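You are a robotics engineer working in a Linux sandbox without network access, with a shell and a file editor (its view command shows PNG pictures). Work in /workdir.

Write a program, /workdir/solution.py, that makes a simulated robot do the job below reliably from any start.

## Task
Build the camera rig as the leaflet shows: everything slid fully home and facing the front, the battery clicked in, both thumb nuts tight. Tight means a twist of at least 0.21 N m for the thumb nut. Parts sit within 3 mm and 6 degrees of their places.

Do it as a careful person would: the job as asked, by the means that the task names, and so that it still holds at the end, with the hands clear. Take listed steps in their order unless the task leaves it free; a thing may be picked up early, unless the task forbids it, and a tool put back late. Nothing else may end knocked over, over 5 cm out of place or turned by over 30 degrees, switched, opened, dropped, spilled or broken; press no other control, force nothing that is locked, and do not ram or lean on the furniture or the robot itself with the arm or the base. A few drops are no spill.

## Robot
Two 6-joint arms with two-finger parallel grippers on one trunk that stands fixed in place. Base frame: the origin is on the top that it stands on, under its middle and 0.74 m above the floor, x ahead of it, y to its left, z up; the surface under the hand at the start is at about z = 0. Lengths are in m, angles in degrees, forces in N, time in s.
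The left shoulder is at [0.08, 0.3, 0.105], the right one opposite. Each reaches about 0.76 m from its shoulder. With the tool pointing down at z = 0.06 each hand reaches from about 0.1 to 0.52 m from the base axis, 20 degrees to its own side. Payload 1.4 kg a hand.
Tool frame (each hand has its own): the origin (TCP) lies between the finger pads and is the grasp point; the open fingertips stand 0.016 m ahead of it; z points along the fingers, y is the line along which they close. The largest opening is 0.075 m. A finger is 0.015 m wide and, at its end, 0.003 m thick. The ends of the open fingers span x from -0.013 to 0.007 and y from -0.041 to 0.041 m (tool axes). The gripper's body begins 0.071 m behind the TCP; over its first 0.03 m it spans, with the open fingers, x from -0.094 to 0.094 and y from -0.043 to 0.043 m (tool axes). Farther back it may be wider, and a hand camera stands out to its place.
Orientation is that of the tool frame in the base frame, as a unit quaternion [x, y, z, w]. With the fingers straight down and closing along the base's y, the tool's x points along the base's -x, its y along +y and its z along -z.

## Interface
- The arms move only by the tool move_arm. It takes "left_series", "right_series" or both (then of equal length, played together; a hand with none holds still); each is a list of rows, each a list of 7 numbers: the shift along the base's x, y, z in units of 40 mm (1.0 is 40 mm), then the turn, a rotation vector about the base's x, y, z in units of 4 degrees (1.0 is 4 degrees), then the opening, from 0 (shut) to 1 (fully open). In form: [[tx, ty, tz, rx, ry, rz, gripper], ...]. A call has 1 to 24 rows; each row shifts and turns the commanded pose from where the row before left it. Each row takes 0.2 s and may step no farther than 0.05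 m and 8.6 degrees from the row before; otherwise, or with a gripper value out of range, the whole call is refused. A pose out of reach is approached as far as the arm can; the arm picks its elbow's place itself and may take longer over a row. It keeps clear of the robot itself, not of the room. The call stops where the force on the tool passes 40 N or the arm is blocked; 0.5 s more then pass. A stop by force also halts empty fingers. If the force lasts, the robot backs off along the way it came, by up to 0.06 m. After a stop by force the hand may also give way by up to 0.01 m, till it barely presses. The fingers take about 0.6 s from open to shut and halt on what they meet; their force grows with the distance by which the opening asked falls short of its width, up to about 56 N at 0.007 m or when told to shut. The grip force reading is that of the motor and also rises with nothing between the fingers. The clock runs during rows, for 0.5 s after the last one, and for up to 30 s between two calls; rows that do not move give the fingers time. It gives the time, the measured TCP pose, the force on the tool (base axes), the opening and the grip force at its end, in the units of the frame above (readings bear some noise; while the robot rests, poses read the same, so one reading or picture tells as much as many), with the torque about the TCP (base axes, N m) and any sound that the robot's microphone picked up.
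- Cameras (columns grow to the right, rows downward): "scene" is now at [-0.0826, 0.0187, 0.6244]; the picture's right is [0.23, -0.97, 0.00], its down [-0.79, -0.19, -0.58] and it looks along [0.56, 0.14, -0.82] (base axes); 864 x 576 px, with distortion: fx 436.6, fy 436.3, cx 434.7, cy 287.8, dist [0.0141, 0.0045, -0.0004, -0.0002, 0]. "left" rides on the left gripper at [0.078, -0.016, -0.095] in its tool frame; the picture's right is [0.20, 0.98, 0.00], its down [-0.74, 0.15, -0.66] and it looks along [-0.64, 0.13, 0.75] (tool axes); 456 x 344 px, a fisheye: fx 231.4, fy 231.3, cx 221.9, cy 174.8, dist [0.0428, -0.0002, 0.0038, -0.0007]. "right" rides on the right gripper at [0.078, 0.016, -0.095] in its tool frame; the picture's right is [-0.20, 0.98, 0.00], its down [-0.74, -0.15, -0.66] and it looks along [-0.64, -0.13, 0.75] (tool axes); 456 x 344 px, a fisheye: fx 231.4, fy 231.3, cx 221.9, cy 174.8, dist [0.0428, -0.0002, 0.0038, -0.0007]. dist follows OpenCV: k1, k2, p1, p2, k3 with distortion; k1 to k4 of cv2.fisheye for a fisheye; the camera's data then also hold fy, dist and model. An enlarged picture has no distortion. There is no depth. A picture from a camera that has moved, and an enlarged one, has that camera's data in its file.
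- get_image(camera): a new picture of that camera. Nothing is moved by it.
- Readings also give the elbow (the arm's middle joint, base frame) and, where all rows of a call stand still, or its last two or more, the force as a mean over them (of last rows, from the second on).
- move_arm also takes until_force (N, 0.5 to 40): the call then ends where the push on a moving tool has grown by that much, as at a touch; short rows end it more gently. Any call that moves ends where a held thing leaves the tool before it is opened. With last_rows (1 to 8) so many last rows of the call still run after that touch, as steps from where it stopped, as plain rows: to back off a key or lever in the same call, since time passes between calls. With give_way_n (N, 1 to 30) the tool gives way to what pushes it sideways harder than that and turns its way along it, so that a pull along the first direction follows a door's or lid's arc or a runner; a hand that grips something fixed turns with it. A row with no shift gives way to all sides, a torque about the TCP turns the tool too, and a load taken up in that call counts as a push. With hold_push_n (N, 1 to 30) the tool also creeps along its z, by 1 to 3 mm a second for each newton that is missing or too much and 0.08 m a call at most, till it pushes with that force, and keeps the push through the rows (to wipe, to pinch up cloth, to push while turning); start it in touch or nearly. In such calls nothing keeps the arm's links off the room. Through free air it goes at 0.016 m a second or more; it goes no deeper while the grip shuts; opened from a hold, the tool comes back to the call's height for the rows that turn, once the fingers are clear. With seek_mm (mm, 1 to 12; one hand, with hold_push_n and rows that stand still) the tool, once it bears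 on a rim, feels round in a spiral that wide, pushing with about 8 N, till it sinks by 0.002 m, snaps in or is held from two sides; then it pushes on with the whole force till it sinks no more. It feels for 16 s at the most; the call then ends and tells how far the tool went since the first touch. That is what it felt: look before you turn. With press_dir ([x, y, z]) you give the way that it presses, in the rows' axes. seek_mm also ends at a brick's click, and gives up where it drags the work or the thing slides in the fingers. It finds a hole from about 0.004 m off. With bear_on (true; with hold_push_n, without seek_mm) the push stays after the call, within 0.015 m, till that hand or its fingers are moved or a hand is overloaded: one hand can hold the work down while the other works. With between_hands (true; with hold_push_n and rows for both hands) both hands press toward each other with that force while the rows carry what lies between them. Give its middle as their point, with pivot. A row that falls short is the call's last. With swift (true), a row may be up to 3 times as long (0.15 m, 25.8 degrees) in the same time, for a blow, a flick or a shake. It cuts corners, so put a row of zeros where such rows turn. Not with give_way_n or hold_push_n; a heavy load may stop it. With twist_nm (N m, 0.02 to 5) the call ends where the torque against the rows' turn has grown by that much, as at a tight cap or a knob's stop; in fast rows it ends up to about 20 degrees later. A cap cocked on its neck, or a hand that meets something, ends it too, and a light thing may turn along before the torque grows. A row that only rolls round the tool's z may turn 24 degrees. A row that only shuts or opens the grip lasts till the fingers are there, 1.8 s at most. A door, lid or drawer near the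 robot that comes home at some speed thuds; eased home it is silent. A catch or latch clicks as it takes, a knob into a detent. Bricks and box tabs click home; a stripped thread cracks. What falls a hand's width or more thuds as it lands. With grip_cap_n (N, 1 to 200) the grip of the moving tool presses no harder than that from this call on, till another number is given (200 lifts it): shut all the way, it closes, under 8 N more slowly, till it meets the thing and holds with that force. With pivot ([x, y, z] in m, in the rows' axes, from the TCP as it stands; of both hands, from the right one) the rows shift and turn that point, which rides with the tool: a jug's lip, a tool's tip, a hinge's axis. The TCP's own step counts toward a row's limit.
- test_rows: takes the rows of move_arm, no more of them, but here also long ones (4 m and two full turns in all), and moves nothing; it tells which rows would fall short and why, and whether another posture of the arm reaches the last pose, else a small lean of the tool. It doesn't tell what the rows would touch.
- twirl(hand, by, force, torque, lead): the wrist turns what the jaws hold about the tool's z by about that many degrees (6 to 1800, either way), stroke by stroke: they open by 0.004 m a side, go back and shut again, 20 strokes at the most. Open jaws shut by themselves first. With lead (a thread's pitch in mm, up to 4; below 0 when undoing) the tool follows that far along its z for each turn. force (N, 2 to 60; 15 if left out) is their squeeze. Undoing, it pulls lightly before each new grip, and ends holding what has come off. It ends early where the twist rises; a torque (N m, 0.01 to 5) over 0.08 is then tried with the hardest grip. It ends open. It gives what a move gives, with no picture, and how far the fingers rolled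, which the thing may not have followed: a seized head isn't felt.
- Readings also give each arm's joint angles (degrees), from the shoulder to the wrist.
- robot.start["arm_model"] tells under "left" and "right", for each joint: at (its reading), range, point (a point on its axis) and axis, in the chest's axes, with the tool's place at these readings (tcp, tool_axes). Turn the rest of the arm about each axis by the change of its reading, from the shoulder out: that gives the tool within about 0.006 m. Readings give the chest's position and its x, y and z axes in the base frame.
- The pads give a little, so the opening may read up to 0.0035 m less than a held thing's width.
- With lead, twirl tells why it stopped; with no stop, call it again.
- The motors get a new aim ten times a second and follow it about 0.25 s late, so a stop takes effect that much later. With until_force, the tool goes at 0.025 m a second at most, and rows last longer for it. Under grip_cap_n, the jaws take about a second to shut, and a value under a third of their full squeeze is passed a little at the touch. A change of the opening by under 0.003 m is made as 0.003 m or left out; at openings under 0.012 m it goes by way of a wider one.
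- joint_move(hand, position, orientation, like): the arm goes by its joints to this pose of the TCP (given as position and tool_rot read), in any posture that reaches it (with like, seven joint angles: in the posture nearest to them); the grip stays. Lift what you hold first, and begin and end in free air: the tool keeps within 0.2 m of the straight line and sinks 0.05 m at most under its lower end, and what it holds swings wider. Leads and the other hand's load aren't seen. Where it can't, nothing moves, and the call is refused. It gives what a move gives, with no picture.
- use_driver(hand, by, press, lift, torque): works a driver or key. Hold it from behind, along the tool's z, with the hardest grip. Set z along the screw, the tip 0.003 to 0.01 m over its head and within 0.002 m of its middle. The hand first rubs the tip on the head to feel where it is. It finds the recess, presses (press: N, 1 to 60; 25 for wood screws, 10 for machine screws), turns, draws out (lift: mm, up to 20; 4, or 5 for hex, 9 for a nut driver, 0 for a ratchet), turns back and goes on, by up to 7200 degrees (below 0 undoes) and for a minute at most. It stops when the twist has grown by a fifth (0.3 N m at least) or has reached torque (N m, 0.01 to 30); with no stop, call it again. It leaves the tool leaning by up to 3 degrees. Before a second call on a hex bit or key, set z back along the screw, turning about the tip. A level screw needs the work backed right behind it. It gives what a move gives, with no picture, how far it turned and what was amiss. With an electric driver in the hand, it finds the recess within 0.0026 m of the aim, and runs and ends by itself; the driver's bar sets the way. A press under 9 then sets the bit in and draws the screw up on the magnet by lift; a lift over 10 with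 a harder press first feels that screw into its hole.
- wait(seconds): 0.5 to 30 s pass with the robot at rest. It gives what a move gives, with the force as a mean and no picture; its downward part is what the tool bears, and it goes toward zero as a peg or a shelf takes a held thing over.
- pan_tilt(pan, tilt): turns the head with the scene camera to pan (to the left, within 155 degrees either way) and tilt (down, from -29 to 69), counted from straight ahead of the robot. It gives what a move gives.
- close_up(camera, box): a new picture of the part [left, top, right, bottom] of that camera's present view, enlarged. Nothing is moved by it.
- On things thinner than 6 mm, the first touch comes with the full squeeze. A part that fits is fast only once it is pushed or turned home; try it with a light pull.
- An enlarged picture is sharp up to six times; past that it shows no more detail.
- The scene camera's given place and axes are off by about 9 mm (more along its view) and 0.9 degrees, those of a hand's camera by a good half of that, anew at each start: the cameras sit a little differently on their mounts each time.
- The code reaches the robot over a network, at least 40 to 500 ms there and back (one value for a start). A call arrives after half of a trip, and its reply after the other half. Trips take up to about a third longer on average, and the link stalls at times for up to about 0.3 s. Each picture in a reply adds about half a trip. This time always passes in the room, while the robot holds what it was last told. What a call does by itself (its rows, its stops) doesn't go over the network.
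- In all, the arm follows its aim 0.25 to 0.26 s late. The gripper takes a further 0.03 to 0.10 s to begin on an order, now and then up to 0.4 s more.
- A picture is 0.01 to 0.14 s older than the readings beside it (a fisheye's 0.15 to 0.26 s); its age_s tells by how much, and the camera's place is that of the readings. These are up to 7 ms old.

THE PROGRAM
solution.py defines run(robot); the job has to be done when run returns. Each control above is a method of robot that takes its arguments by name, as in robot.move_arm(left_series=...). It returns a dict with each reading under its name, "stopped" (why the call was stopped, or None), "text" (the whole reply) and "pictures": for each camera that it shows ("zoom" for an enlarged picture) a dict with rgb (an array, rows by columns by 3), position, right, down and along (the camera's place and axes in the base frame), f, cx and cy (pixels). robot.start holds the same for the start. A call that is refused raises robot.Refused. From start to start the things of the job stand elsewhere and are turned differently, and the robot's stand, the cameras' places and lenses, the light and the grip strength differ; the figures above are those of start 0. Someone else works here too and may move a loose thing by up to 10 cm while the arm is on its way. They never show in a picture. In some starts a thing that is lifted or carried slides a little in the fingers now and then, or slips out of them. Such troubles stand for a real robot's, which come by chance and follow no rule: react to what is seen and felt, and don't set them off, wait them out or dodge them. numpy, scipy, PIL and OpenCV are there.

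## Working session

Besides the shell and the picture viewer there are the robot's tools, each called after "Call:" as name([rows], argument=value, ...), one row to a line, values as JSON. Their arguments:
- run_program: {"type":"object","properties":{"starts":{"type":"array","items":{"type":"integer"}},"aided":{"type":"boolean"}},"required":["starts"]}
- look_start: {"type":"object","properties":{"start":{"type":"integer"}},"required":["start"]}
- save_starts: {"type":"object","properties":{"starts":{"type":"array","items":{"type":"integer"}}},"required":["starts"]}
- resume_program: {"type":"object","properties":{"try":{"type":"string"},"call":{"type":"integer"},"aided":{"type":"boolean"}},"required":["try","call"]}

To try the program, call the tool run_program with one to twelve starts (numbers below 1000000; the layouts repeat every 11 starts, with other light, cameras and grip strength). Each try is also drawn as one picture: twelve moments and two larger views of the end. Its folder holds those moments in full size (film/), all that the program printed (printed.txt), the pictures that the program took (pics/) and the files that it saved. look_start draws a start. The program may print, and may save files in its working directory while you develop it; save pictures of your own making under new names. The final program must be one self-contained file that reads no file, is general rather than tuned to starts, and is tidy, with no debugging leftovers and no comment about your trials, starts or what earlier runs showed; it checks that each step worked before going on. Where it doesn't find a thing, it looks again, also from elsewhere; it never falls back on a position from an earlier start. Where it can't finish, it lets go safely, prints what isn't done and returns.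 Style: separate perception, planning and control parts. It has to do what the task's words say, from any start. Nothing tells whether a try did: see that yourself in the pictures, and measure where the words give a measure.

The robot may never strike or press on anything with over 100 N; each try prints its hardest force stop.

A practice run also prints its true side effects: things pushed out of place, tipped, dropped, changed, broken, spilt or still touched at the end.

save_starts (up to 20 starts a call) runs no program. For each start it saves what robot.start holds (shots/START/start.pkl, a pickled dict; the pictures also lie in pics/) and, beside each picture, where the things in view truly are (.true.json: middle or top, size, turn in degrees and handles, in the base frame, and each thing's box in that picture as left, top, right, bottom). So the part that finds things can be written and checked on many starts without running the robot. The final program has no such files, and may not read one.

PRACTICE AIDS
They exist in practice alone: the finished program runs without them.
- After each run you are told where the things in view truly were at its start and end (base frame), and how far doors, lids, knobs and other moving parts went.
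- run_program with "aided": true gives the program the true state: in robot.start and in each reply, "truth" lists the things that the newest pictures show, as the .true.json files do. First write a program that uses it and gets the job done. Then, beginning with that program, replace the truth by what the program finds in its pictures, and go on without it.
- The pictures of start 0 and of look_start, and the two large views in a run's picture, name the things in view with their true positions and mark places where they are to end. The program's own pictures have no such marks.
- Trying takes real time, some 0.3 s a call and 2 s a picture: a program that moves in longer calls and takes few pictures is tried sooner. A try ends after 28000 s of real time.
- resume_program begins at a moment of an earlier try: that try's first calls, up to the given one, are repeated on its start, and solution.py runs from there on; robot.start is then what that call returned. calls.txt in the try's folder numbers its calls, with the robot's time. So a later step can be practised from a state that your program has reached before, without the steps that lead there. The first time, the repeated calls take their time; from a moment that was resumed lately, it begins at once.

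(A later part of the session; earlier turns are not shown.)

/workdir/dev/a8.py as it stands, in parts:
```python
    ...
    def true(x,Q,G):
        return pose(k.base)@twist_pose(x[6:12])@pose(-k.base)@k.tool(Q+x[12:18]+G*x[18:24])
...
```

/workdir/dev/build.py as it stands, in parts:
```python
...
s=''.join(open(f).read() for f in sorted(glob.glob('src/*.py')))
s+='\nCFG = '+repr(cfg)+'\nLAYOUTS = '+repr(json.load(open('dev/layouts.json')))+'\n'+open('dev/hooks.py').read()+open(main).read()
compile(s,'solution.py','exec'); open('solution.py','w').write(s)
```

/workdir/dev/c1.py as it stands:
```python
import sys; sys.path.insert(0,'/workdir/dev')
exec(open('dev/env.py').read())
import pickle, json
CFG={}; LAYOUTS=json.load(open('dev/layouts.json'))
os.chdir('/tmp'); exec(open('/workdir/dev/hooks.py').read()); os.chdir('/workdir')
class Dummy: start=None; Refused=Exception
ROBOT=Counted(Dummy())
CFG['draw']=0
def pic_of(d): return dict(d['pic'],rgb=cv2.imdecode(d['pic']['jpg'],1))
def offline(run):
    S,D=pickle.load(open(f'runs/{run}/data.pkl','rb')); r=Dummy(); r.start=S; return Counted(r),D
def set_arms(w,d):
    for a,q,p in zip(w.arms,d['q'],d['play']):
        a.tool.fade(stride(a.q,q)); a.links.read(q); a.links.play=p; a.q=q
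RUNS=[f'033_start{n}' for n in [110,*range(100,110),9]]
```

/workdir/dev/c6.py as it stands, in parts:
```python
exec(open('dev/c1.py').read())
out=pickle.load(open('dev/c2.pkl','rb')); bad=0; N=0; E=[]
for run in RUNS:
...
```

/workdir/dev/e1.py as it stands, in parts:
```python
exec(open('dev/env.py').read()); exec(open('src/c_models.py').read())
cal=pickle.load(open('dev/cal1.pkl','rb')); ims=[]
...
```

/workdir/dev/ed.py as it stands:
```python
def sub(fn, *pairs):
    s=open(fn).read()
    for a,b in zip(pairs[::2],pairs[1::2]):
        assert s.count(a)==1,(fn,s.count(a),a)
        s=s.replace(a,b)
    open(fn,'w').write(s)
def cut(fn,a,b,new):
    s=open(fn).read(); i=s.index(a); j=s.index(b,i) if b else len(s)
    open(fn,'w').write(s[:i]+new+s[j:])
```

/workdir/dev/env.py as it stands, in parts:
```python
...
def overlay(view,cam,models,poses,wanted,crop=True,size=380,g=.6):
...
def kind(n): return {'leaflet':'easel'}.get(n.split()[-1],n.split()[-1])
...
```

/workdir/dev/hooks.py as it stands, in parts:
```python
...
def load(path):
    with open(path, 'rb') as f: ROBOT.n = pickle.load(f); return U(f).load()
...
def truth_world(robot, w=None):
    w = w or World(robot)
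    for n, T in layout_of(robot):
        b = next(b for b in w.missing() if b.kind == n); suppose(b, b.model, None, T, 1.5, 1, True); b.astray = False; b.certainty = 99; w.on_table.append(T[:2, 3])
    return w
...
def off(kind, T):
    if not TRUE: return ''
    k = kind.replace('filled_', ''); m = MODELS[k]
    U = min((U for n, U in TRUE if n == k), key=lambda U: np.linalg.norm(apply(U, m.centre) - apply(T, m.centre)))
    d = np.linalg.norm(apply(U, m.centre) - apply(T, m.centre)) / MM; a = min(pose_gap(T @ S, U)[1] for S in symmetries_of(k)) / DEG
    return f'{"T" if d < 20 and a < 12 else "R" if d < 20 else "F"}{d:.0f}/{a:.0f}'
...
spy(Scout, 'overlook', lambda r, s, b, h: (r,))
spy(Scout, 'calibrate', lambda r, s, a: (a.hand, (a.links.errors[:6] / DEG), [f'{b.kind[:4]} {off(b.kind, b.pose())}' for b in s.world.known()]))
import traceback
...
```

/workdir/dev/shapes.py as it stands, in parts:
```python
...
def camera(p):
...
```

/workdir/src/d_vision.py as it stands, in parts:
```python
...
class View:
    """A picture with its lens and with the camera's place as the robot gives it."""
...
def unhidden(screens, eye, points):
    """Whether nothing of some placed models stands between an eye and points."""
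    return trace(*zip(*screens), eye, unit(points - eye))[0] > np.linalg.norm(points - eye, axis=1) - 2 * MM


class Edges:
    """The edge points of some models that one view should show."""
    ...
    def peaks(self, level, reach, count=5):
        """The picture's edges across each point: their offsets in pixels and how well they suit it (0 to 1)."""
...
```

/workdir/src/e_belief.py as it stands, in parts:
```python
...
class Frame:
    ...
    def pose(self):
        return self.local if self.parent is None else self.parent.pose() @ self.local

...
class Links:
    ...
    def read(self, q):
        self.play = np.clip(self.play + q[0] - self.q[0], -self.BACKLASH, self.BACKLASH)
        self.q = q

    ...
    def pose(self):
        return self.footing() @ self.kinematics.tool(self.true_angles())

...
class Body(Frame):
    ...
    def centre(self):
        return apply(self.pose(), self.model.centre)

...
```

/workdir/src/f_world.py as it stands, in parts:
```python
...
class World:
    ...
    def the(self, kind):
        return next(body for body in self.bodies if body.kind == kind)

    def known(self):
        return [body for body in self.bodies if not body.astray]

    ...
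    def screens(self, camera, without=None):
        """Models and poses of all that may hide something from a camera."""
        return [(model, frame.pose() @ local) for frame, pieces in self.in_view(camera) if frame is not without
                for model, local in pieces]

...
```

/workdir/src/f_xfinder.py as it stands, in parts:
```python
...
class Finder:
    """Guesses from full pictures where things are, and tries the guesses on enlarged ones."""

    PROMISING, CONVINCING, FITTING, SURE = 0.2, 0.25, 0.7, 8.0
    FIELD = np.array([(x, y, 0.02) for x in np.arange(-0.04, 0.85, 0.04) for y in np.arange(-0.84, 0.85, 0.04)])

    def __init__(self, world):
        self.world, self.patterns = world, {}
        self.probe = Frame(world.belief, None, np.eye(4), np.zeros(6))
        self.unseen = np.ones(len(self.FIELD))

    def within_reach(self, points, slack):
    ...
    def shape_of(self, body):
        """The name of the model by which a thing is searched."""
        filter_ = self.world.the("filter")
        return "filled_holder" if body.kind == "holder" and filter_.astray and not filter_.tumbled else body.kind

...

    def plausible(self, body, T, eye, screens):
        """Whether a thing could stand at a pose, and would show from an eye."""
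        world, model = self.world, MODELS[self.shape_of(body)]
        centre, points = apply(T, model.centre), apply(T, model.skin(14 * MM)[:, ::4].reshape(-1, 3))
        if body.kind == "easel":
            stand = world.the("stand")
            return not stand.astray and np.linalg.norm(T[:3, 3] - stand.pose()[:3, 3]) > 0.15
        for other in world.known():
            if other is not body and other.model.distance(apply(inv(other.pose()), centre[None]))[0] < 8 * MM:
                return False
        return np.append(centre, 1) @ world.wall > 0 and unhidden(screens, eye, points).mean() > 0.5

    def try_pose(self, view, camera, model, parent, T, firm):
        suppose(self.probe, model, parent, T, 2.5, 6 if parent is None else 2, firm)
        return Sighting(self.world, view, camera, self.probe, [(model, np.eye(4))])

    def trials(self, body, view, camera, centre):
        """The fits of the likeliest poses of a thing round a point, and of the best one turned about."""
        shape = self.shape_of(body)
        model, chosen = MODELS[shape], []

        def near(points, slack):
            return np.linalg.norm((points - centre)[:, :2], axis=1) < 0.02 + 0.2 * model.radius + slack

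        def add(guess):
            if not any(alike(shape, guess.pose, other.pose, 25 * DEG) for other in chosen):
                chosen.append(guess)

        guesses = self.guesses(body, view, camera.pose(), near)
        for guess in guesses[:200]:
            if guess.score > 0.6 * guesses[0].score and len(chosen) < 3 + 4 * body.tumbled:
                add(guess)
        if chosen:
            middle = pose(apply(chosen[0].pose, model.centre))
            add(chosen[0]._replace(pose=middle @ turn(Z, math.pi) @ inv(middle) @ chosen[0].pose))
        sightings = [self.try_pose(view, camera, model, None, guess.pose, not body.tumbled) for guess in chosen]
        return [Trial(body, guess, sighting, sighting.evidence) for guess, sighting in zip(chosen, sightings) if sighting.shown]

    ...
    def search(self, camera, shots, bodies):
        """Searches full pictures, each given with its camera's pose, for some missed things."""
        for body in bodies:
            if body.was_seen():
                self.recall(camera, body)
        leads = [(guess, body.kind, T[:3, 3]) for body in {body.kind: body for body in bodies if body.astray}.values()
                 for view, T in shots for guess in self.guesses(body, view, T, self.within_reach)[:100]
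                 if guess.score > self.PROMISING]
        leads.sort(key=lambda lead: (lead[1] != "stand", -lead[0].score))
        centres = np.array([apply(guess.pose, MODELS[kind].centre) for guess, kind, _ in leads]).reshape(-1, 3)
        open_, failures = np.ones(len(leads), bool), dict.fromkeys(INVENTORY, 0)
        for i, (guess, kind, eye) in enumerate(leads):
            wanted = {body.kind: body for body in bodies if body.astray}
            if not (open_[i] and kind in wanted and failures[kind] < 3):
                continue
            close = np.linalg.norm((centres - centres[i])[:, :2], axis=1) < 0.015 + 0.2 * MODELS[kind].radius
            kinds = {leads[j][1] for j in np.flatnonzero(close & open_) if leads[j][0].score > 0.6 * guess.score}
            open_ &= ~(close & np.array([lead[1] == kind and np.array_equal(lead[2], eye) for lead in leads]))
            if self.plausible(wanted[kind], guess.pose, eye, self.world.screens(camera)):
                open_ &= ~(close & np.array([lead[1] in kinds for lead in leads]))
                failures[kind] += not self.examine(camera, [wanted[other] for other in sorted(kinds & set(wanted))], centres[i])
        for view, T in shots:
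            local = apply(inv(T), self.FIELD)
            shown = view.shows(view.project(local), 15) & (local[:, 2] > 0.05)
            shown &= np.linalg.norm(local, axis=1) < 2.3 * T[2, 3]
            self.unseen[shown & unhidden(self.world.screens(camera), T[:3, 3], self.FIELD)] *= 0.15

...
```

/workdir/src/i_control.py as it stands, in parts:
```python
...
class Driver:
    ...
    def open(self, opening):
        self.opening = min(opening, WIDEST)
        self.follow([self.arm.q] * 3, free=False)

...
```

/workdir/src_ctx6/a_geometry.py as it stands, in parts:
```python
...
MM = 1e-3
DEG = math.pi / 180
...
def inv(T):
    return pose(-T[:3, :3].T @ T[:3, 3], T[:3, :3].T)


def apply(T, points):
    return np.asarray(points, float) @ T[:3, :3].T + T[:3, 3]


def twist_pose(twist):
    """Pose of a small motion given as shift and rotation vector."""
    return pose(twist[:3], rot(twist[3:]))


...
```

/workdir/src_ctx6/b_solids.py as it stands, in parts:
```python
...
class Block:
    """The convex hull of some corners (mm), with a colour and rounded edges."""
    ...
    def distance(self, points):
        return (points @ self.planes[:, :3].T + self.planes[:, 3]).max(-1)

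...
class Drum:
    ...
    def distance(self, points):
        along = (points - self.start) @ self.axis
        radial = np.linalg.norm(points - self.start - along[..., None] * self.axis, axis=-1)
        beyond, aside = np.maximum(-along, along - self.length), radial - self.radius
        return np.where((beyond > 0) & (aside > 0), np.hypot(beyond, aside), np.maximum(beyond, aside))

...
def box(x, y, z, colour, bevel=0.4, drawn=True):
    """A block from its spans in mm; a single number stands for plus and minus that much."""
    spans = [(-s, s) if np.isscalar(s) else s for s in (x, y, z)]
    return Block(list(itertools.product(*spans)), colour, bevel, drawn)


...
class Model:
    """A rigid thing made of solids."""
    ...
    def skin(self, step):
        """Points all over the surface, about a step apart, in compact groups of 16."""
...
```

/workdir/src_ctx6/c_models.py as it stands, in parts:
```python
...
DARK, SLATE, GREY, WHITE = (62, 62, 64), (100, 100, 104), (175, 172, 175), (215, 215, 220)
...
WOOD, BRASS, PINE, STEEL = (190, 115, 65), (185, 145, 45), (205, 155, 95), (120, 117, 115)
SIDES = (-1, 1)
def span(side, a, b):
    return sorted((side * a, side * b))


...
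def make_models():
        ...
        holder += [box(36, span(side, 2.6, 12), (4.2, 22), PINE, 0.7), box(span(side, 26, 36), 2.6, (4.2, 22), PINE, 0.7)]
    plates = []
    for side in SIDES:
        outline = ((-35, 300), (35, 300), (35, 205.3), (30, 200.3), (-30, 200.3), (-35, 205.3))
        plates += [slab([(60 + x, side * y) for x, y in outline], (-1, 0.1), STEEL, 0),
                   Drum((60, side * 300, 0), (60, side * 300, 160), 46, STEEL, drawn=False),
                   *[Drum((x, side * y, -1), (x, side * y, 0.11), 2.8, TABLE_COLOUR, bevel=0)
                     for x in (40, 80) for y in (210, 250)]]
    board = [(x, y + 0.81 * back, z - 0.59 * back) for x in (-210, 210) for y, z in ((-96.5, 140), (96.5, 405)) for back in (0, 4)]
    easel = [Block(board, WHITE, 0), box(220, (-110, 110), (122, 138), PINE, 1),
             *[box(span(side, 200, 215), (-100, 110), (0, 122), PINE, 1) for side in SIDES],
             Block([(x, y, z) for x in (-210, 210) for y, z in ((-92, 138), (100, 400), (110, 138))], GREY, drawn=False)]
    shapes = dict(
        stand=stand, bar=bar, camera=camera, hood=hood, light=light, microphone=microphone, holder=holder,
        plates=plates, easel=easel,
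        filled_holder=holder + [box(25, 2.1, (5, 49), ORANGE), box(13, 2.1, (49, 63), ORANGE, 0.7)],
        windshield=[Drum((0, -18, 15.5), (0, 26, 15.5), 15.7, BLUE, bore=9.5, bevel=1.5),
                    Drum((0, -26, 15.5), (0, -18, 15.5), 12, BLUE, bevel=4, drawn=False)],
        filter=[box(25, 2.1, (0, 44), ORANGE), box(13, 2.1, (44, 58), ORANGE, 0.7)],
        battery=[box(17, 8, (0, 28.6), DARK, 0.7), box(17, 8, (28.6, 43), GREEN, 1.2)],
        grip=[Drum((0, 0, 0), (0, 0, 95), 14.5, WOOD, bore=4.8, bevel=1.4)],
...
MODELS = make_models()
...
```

View /workdir/out/b.png

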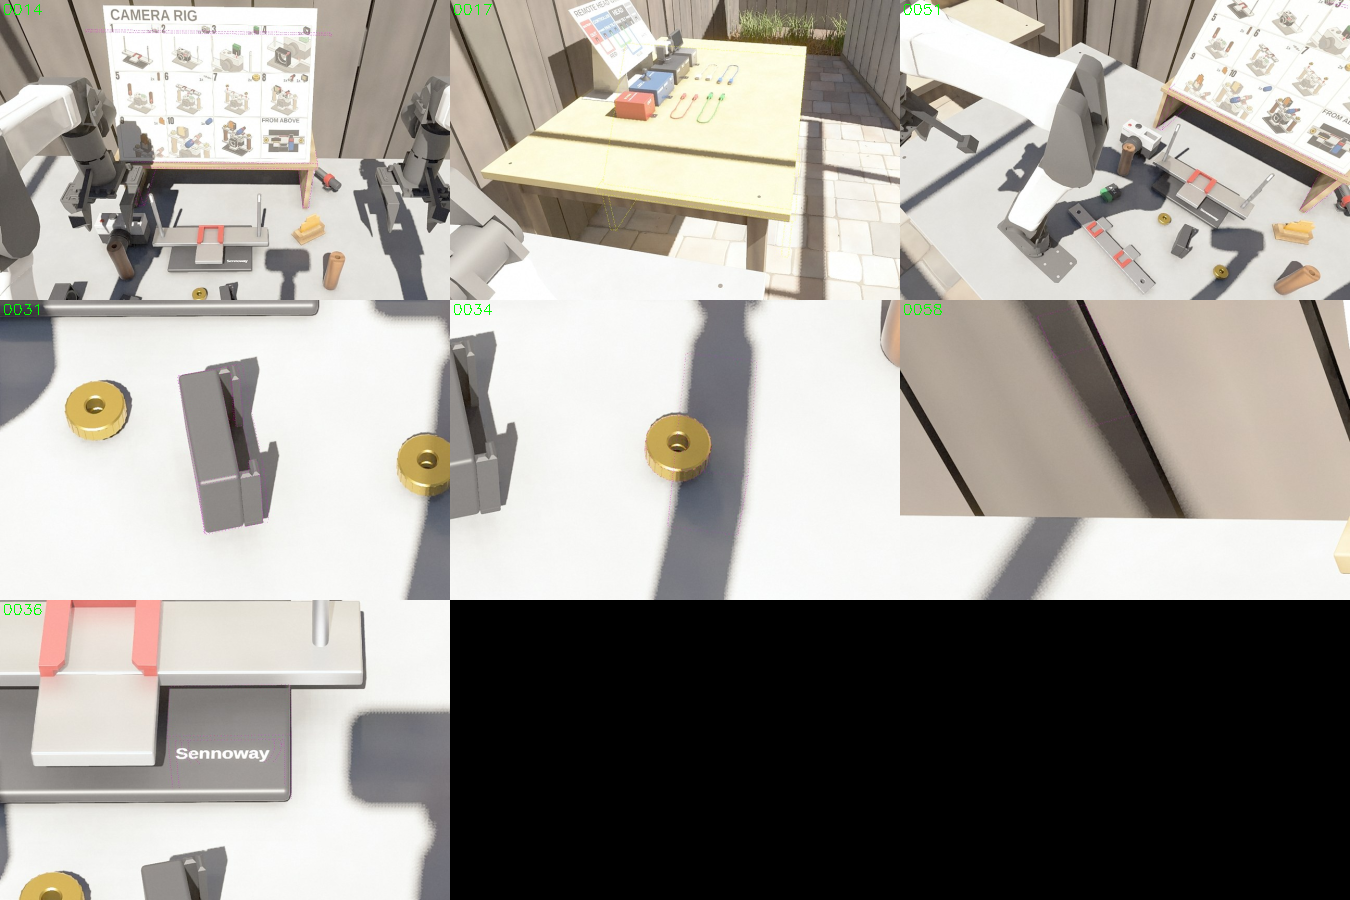

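View /workdir/out/a.png

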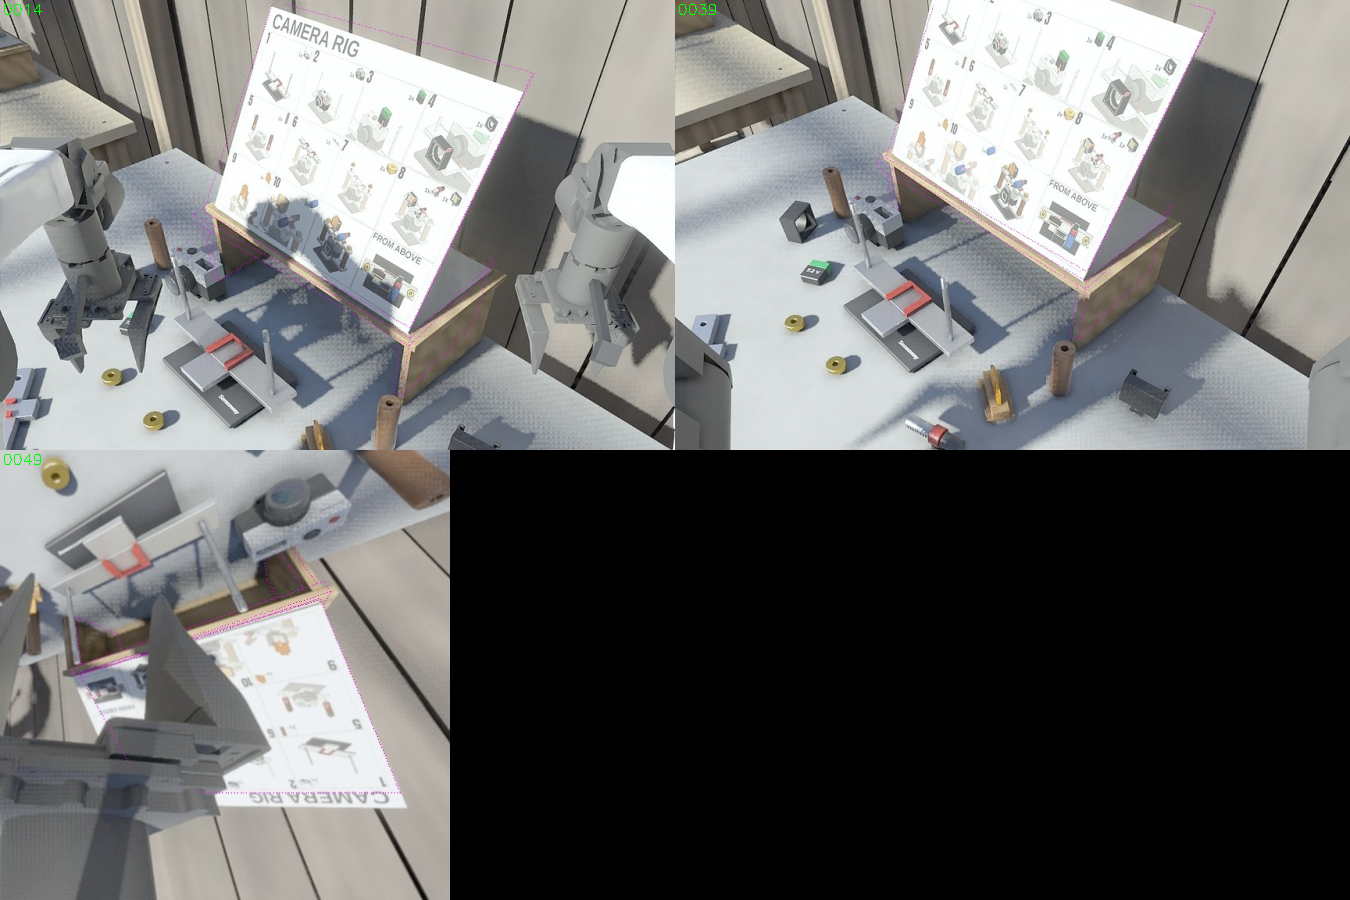

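```bash
cd /workdir && python3 - <<'E'
import json,numpy as np
L=json.load(open('dev/layouts.json'))
for k,l in L.items():
    s=l[0]; e=[t for t in l if 'leaflet' in t['name']][0]
    a=np.radians(e['yaw']); R=np.array([[np.cos(a),np.sin(a)],[-np.sin(a),np.cos(a)]])
    print(k,{x:y for x,y in e.items() if x not in('name','centre')}, e['centre'][2], s['yaw'], (R@(np.array(e['centre'][:2])-s['centre'][:2])).round(3))
E
ls shots | head -30; python3 - <<'E'
import json,glob
for n in (0,1,2,3,4,5,6,7,8,9,10,11,12):
    for f in glob.glob(f'/workdir/shots/{n}/pics/*scene*.true.json'):
        d=json.load(open(f)); d=d['things'] if isinstance(d,dict) else d
        print(n,[t for t in d if 'leaflet' in t['name']])
E
```

```text
0 {'yaw': -135.0, 'tilt': 0} 0.273 -137.0 [0.02  0.219]
1 {'yaw': -90.0, 'tilt': 0} 0.273 -89.0 [0.007 0.23 ]
2 {'yaw': -135.0, 'tilt': 0} 0.273 -136.0 [0.011 0.24 ]
3 {'yaw': -135.0, 'tilt': 0} 0.273 -136.0 [0.006 0.227]
4 {'yaw': -135.0, 'tilt': 0} 0.273 -134.0 [-0.004  0.25 ]
5 {'yaw': -90, 'tilt': 0} 0.273 -89.0 [0.001 0.237]
6 {'yaw': -135.0, 'tilt': 0} 0.273 -135.0 [0.001 0.238]
7 {'yaw': -135.0, 'tilt': 0} 0.273 -142.0 [0.008 0.211]
8 {'yaw': -45.0, 'tilt': 0} 0.273 -40.0 [0.009 0.224]
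9 {'yaw': -135.0, 'tilt': 0} 0.273 -133.0 [-0.004  0.247]
10 {'yaw': -135.0, 'tilt': 0} 0.273 -135.0 [-0.007  0.243]
0
1
10
2
3
4
5
6
7
8
9
0 [{'name': 'rig leaflet', 'centre': [0.575, -0.151, 0.273], 'size': [0.42, 0.193, 0.265], 'yaw': -135.0, 'tilt': 0, 'foot_top_z': [0.14, 0.405], 'box': [495, -9, 880, 259]}]
1 [{'name': 'rig leaflet', 'centre': [0.664, 0.1, 0.273], 'size': [0.42, 0.193, 0.265], 'yaw': -90.0, 'tilt': 0, 'foot_top_z': [0.14, 0.405], 'box': [375, -4, 665, 147]}]
2 [{'name': 'rig leaflet', 'centre': [0.646, -0.01, 0.273], 'size': [0.42, 0.193, 0.265], 'yaw': -135.0, 'tilt': 0, 'foot_top_z': [0.14, 0.405], 'box': [387, -4, 609, 213]}]
3 [{'name': 'rig leaflet', 'centre': [0.611, -0.116, 0.273], 'size': [0.42, 0.193, 0.265], 'yaw': -135.0, 'tilt': 0, 'foot_top_z': [0.14, 0.405], 'box': [484, 7, 818, 299]}]
4 [{'name': 'rig leaflet', 'centre': [0.611, 0.026, 0.273], 'size': [0.42, 0.193, 0.265], 'yaw': -135.0, 'tilt': 0, 'foot_top_z': [0.14, 0.405], 'box': [474, 17, 754, 289]}]
5 []
6 [{'name': 'rig leaflet', 'centre': [0.575, -0.01, 0.273], 'size': [0.42, 0.193, 0.265], 'yaw': -135.0, 'tilt': 0, 'foot_top_z': [0.14, 0.405], 'box': [513, 7, 840, 293]}]
7 [{'name': 'rig leaflet', 'centre': [0.681, -0.045, 0.273], 'size': [0.42, 0.193, 0.265], 'yaw': -135.0, 'tilt': 0, 'foot_top_z': [0.14, 0.405], 'box': [316, -4, 548, 166]}]
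8 [{'name': 'rig leaflet', 'centre': [0.611, -0.029, 0.273], 'size': [0.42, 0.193, 0.265], 'yaw': -45.0, 'tilt': 0, 'foot_top_z': [0.14, 0.405], 'box': [54, -11, 371, 233]}]
9 [{'name': 'rig leaflet', 'centre': [0.575, -0.08, 0.273], 'size': [0.42, 0.193, 0.265], 'yaw': -135.0, 'tilt': 0, 'foot_top_z': [0.14, 0.405], 'box': [498, -12, 880, 250]}]
10 [{'name': 'rig leaflet', 'centre': [0.611, -0.116, 0.273], 'size': [0.42, 0.193, 0.265], 'yaw': -135.0, 'tilt': 0, 'foot_top_z': [0.14, 0.405], 'box': [406, 8, 661, 253]}]
```

```bash
cd /workdir && cat > dev/d2.py <<'E'
exec(open('dev/c1.py').read())
cal=pickle.load(open('dev/c4.pkl','rb')); ims=[]
for run,tag in [(RUNS[1],('parked',0)),(RUNS[2],('parked',0)),(RUNS[0],('parked',0)),(RUNS[8],('parked',0))]:
    R,D=offline(run); w=truth_world(R); d=next(d for d in D if d['tag']==tag); v=View(pic_of(d),'scene'); C=v.given@twist_pose(cal[run])
    e=w.the('easel'); ims.append(overlay(v,C,[e.model],[e.pose()],[0],True,680,.7))
cv2.imwrite('out/a.png',np.vstack([np.hstack(ims[:2]),np.hstack(ims[2:])]))
E
python3 dev/d2.py
```

```text
(no output)
```

View /workdir/out/a.png

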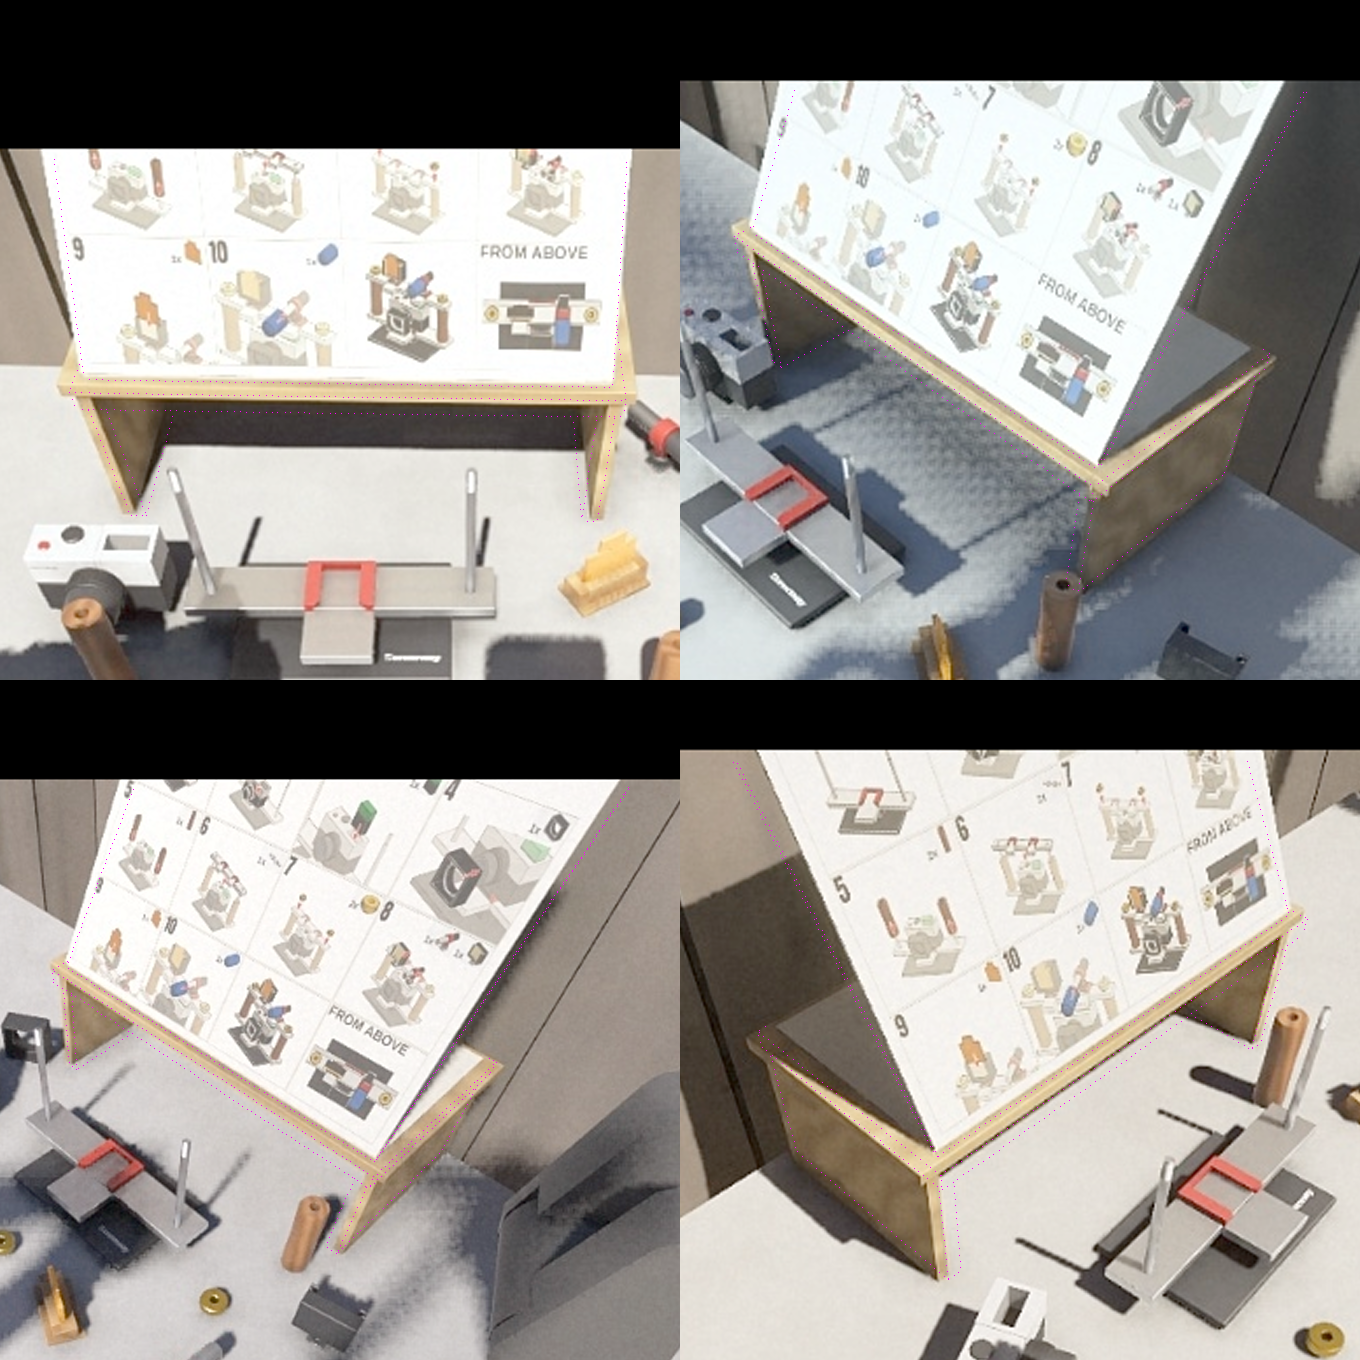

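```bash
cd /workdir && cat > dev/d3.py <<'E'
exec(open('dev/c1.py').read())
cal=pickle.load(open('dev/c4.pkl','rb')); V=[]
for run in RUNS[:11]:
    R,D=offline(run); w=truth_world(R)
    for d in D:
        if d['tag'] in [('parked',0),('first',0)]:
            v=View(pic_of(d),'scene'); V.append((v,v.given@twist_pose(cal[run]),w.the('easel').pose()))
    out=pickle.load(open('dev/c2.pkl','rb'))
P=dict(by0=-95,bz0=141,by1=45,bw=210,sw=222,sf=-108,sb=108,sz0=128,sz1=138,li=206,lo=218,lf=-100,lb=105,py=96)
def model(p):
    board=[(x,y+0.88*b,z-0.47*b) for x in (-p['bw'],p['bw']) for y,z in((p['by0'],p['bz0']),(p['by1'],405)) for b in (0,2)]
    return Model([Block(board,WHITE,0),box(p['sw'],(p['sf'],p['sb']),(p['sz0'],p['sz1']),PINE,1),*[box(span(s,p['li'],p['lo']),(p['lf'],p['lb']),(0,p['sz0']),PINE,1) for s in SIDES],box(p['bw'],(p['by0']+3,p['py']),(p['sz1'],p['sz1']+2),GREY,0)])
def score(p,wd):
    m=model(p); t=0;n=0
    for v,C,T in V:
        e=Edges(v,C,[m],[T],[0],6); o,wt=e.peaks(0,8); t+=(wt*np.exp(-.5*(o/wd)**2)).max(1).sum(); n+=len(o)
    return t/n
for wd,st in ((3,6),(2,4),(1.3,2),(1,1.5),(1,1)):
    best=score(P,wd)
    for k in P:
        for sg in (1,-1):
            while True:
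                Q=dict(P); Q[k]+=sg*st*(3 if k=='by1' else 1)
                if Q['lo']-Q['li']<6 or Q['sz1']-Q['sz0']<6: break
                s=score(Q,wd)
                if s<=best: break
                P,best=Q,s
    print(wd,round(best,3),P,flush=True)
m=model(P); ims=[overlay(v,C,[m],[T],[0],True,680,.7) for v,C,T in (V[3],V[5],V[1],V[17])]
cv2.imwrite('out/a.png',np.vstack([np.hstack(ims[:2]),np.hstack(ims[2:])]))
E
time python3 dev/d3.py
```

```text
3 0.671 {'by0': -95, 'bz0': 147, 'by1': 45, 'bw': 210, 'sw': 228, 'sf': -108, 'sb': 114, 'sz0': 128, 'sz1': 138, 'li': 212, 'lo': 218, 'lf': -94, 'lb': 105, 'py': 102}
2 0.637 {'by0': -95, 'bz0': 143, 'by1': 57, 'bw': 210, 'sw': 228, 'sf': -108, 'sb': 110, 'sz0': 132, 'sz1': 138, 'li': 212, 'lo': 218, 'lf': -98, 'lb': 105, 'py': 102}
1.3 0.597 {'by0': -97, 'bz0': 145, 'by1': 57, 'bw': 210, 'sw': 228, 'sf': -112, 'sb': 114, 'sz0': 132, 'sz1': 138, 'li': 208, 'lo': 220, 'lf': -98, 'lb': 107, 'py': 102}
1 0.543 {'by0': -97, 'bz0': 145, 'by1': 52.5, 'bw': 210, 'sw': 228, 'sf': -112, 'sb': 114, 'sz0': 132, 'sz1': 138, 'li': 209.5, 'lo': 220, 'lf': -98, 'lb': 110.0, 'py': 100.5}
1 0.548 {'by0': -97, 'bz0': 144, 'by1': 55.5, 'bw': 210, 'sw': 229, 'sf': -112, 'sb': 115, 'sz0': 131, 'sz1': 138, 'li': 209.5, 'lo': 220, 'lf': -98, 'lb': 108.0, 'py': 101.5}
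real	0m21.314s
user	0m21.127s
sys	0m0.174s
```

View /workdir/out/a.png

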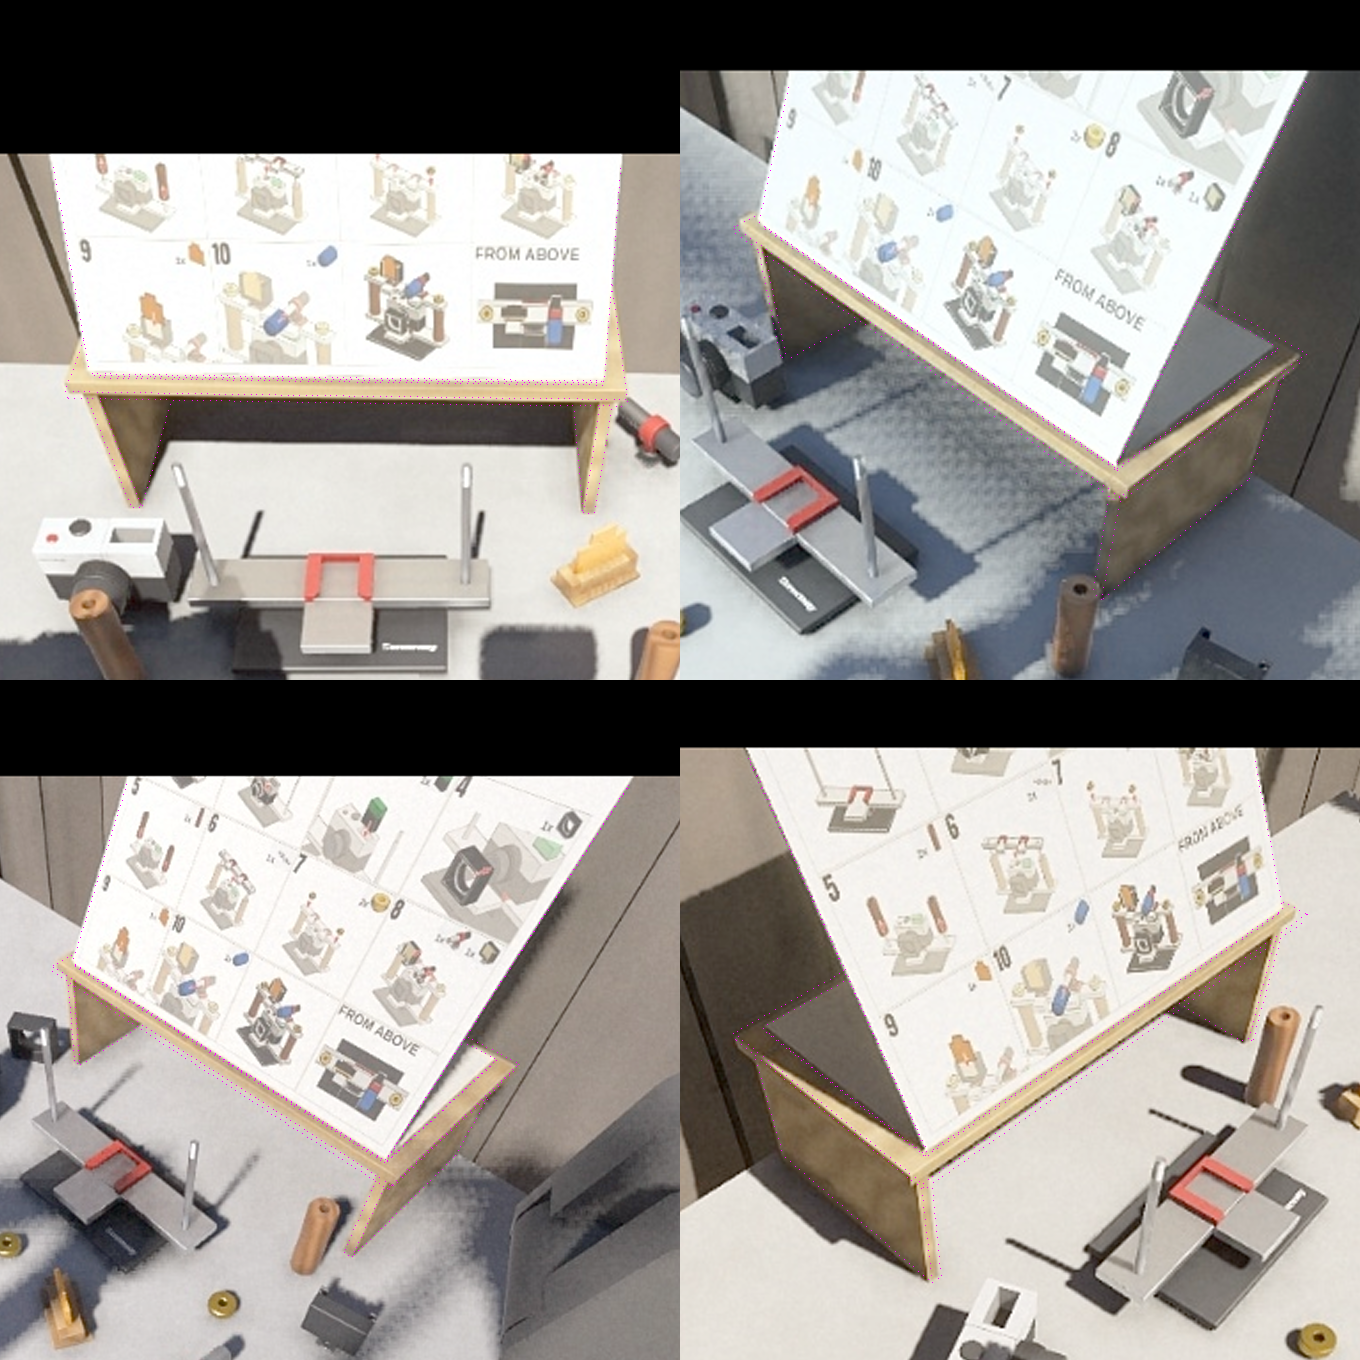

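```bash
cd /workdir && python3 - <<'E'
exec(open('dev/ed.py').read())
cut('src/c_models.py','    board = [(x, y','    shapes = dict(','''    board = [(x, y + 0.87 * back, z - 0.5 * back) for x in (-210, 210) for y, z in ((-97, 144), (55, 405)) for back in (0, 2)]
    easel = [Block(board, WHITE, 0), box(228, (-111, 113), (131, 138.5), PINE, 1), box(210, (-94, 99), (138.5, 141), GREY, 0),
             *[box(span(side, 209, 220), (-99, 107), (0, 131), PINE, 1) for side in SIDES],
             Block([(x, y, z) for x in (-170, 170) for y, z in ((-88, 141), (52, 385), (99, 141))], GREY, drawn=False)]
''')
cut('src/f_xfinder.py','    def plausible(','    def try_pose(','''    def plausible(self, body, T, camera, eye):
        """Whether a thing could stand at a pose, and would show from an eye."""
        world, model = self.world, MODELS[self.shape_of(body)]
        points = apply(T, model.skin(14 * MM)[:, ::2].reshape(-1, 3))
        if body.kind == "easel":
            stand = apply(inv(T), world.the("stand").centre())
            return T[:3, 1] @ T[:3, 3] > 0 and -0.5 < stand[1] < -0.12 and abs(stand[0]) < 0.3
        for other in world.known():
            if (other.model.distance(apply(inv(other.pose()), points)) < 0).mean() > 0.12:
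                return False
        return T[:, 3] @ world.wall > 0.07 and unhidden(world.screens(camera), eye, points).mean() > 0.5

''')
sub('src/f_xfinder.py','''        sightings = [self.try_pose(view, camera, model, None, guess.pose, not body.tumbled) for guess in chosen]
''','''        chosen = [guess for guess in chosen if self.plausible(body, guess.pose, camera, camera.pose()[:3, 3])]
        sightings = [self.try_pose(view, camera, model, None, guess.pose, not body.tumbled) for guess in chosen]
''','''self.plausible(wanted[kind], guess.pose, eye, self.world.screens(camera))''','''self.plausible(wanted[kind], guess.pose, camera, eye)''',
'''(lead[1] != "stand", -lead[0].score)''','''(lead[1] != "stand", lead[1] != "easel", -lead[0].score)''',
'0.2, 0.25, 0.7, 8.0','0.2, 0.2, 0.75, 8.0')
sub('dev/hooks.py','(a.links.errors[:6] / DEG)','np.round(a.links.errors[:6] / DEG, 1).tolist()',", [f'{b.kind[:4]} {off(b.kind, b.pose())}' for b in s.world.known()]))","))")
E
python3 dev/build.py dev/m10.py until=found
```

```text
(no output)
```

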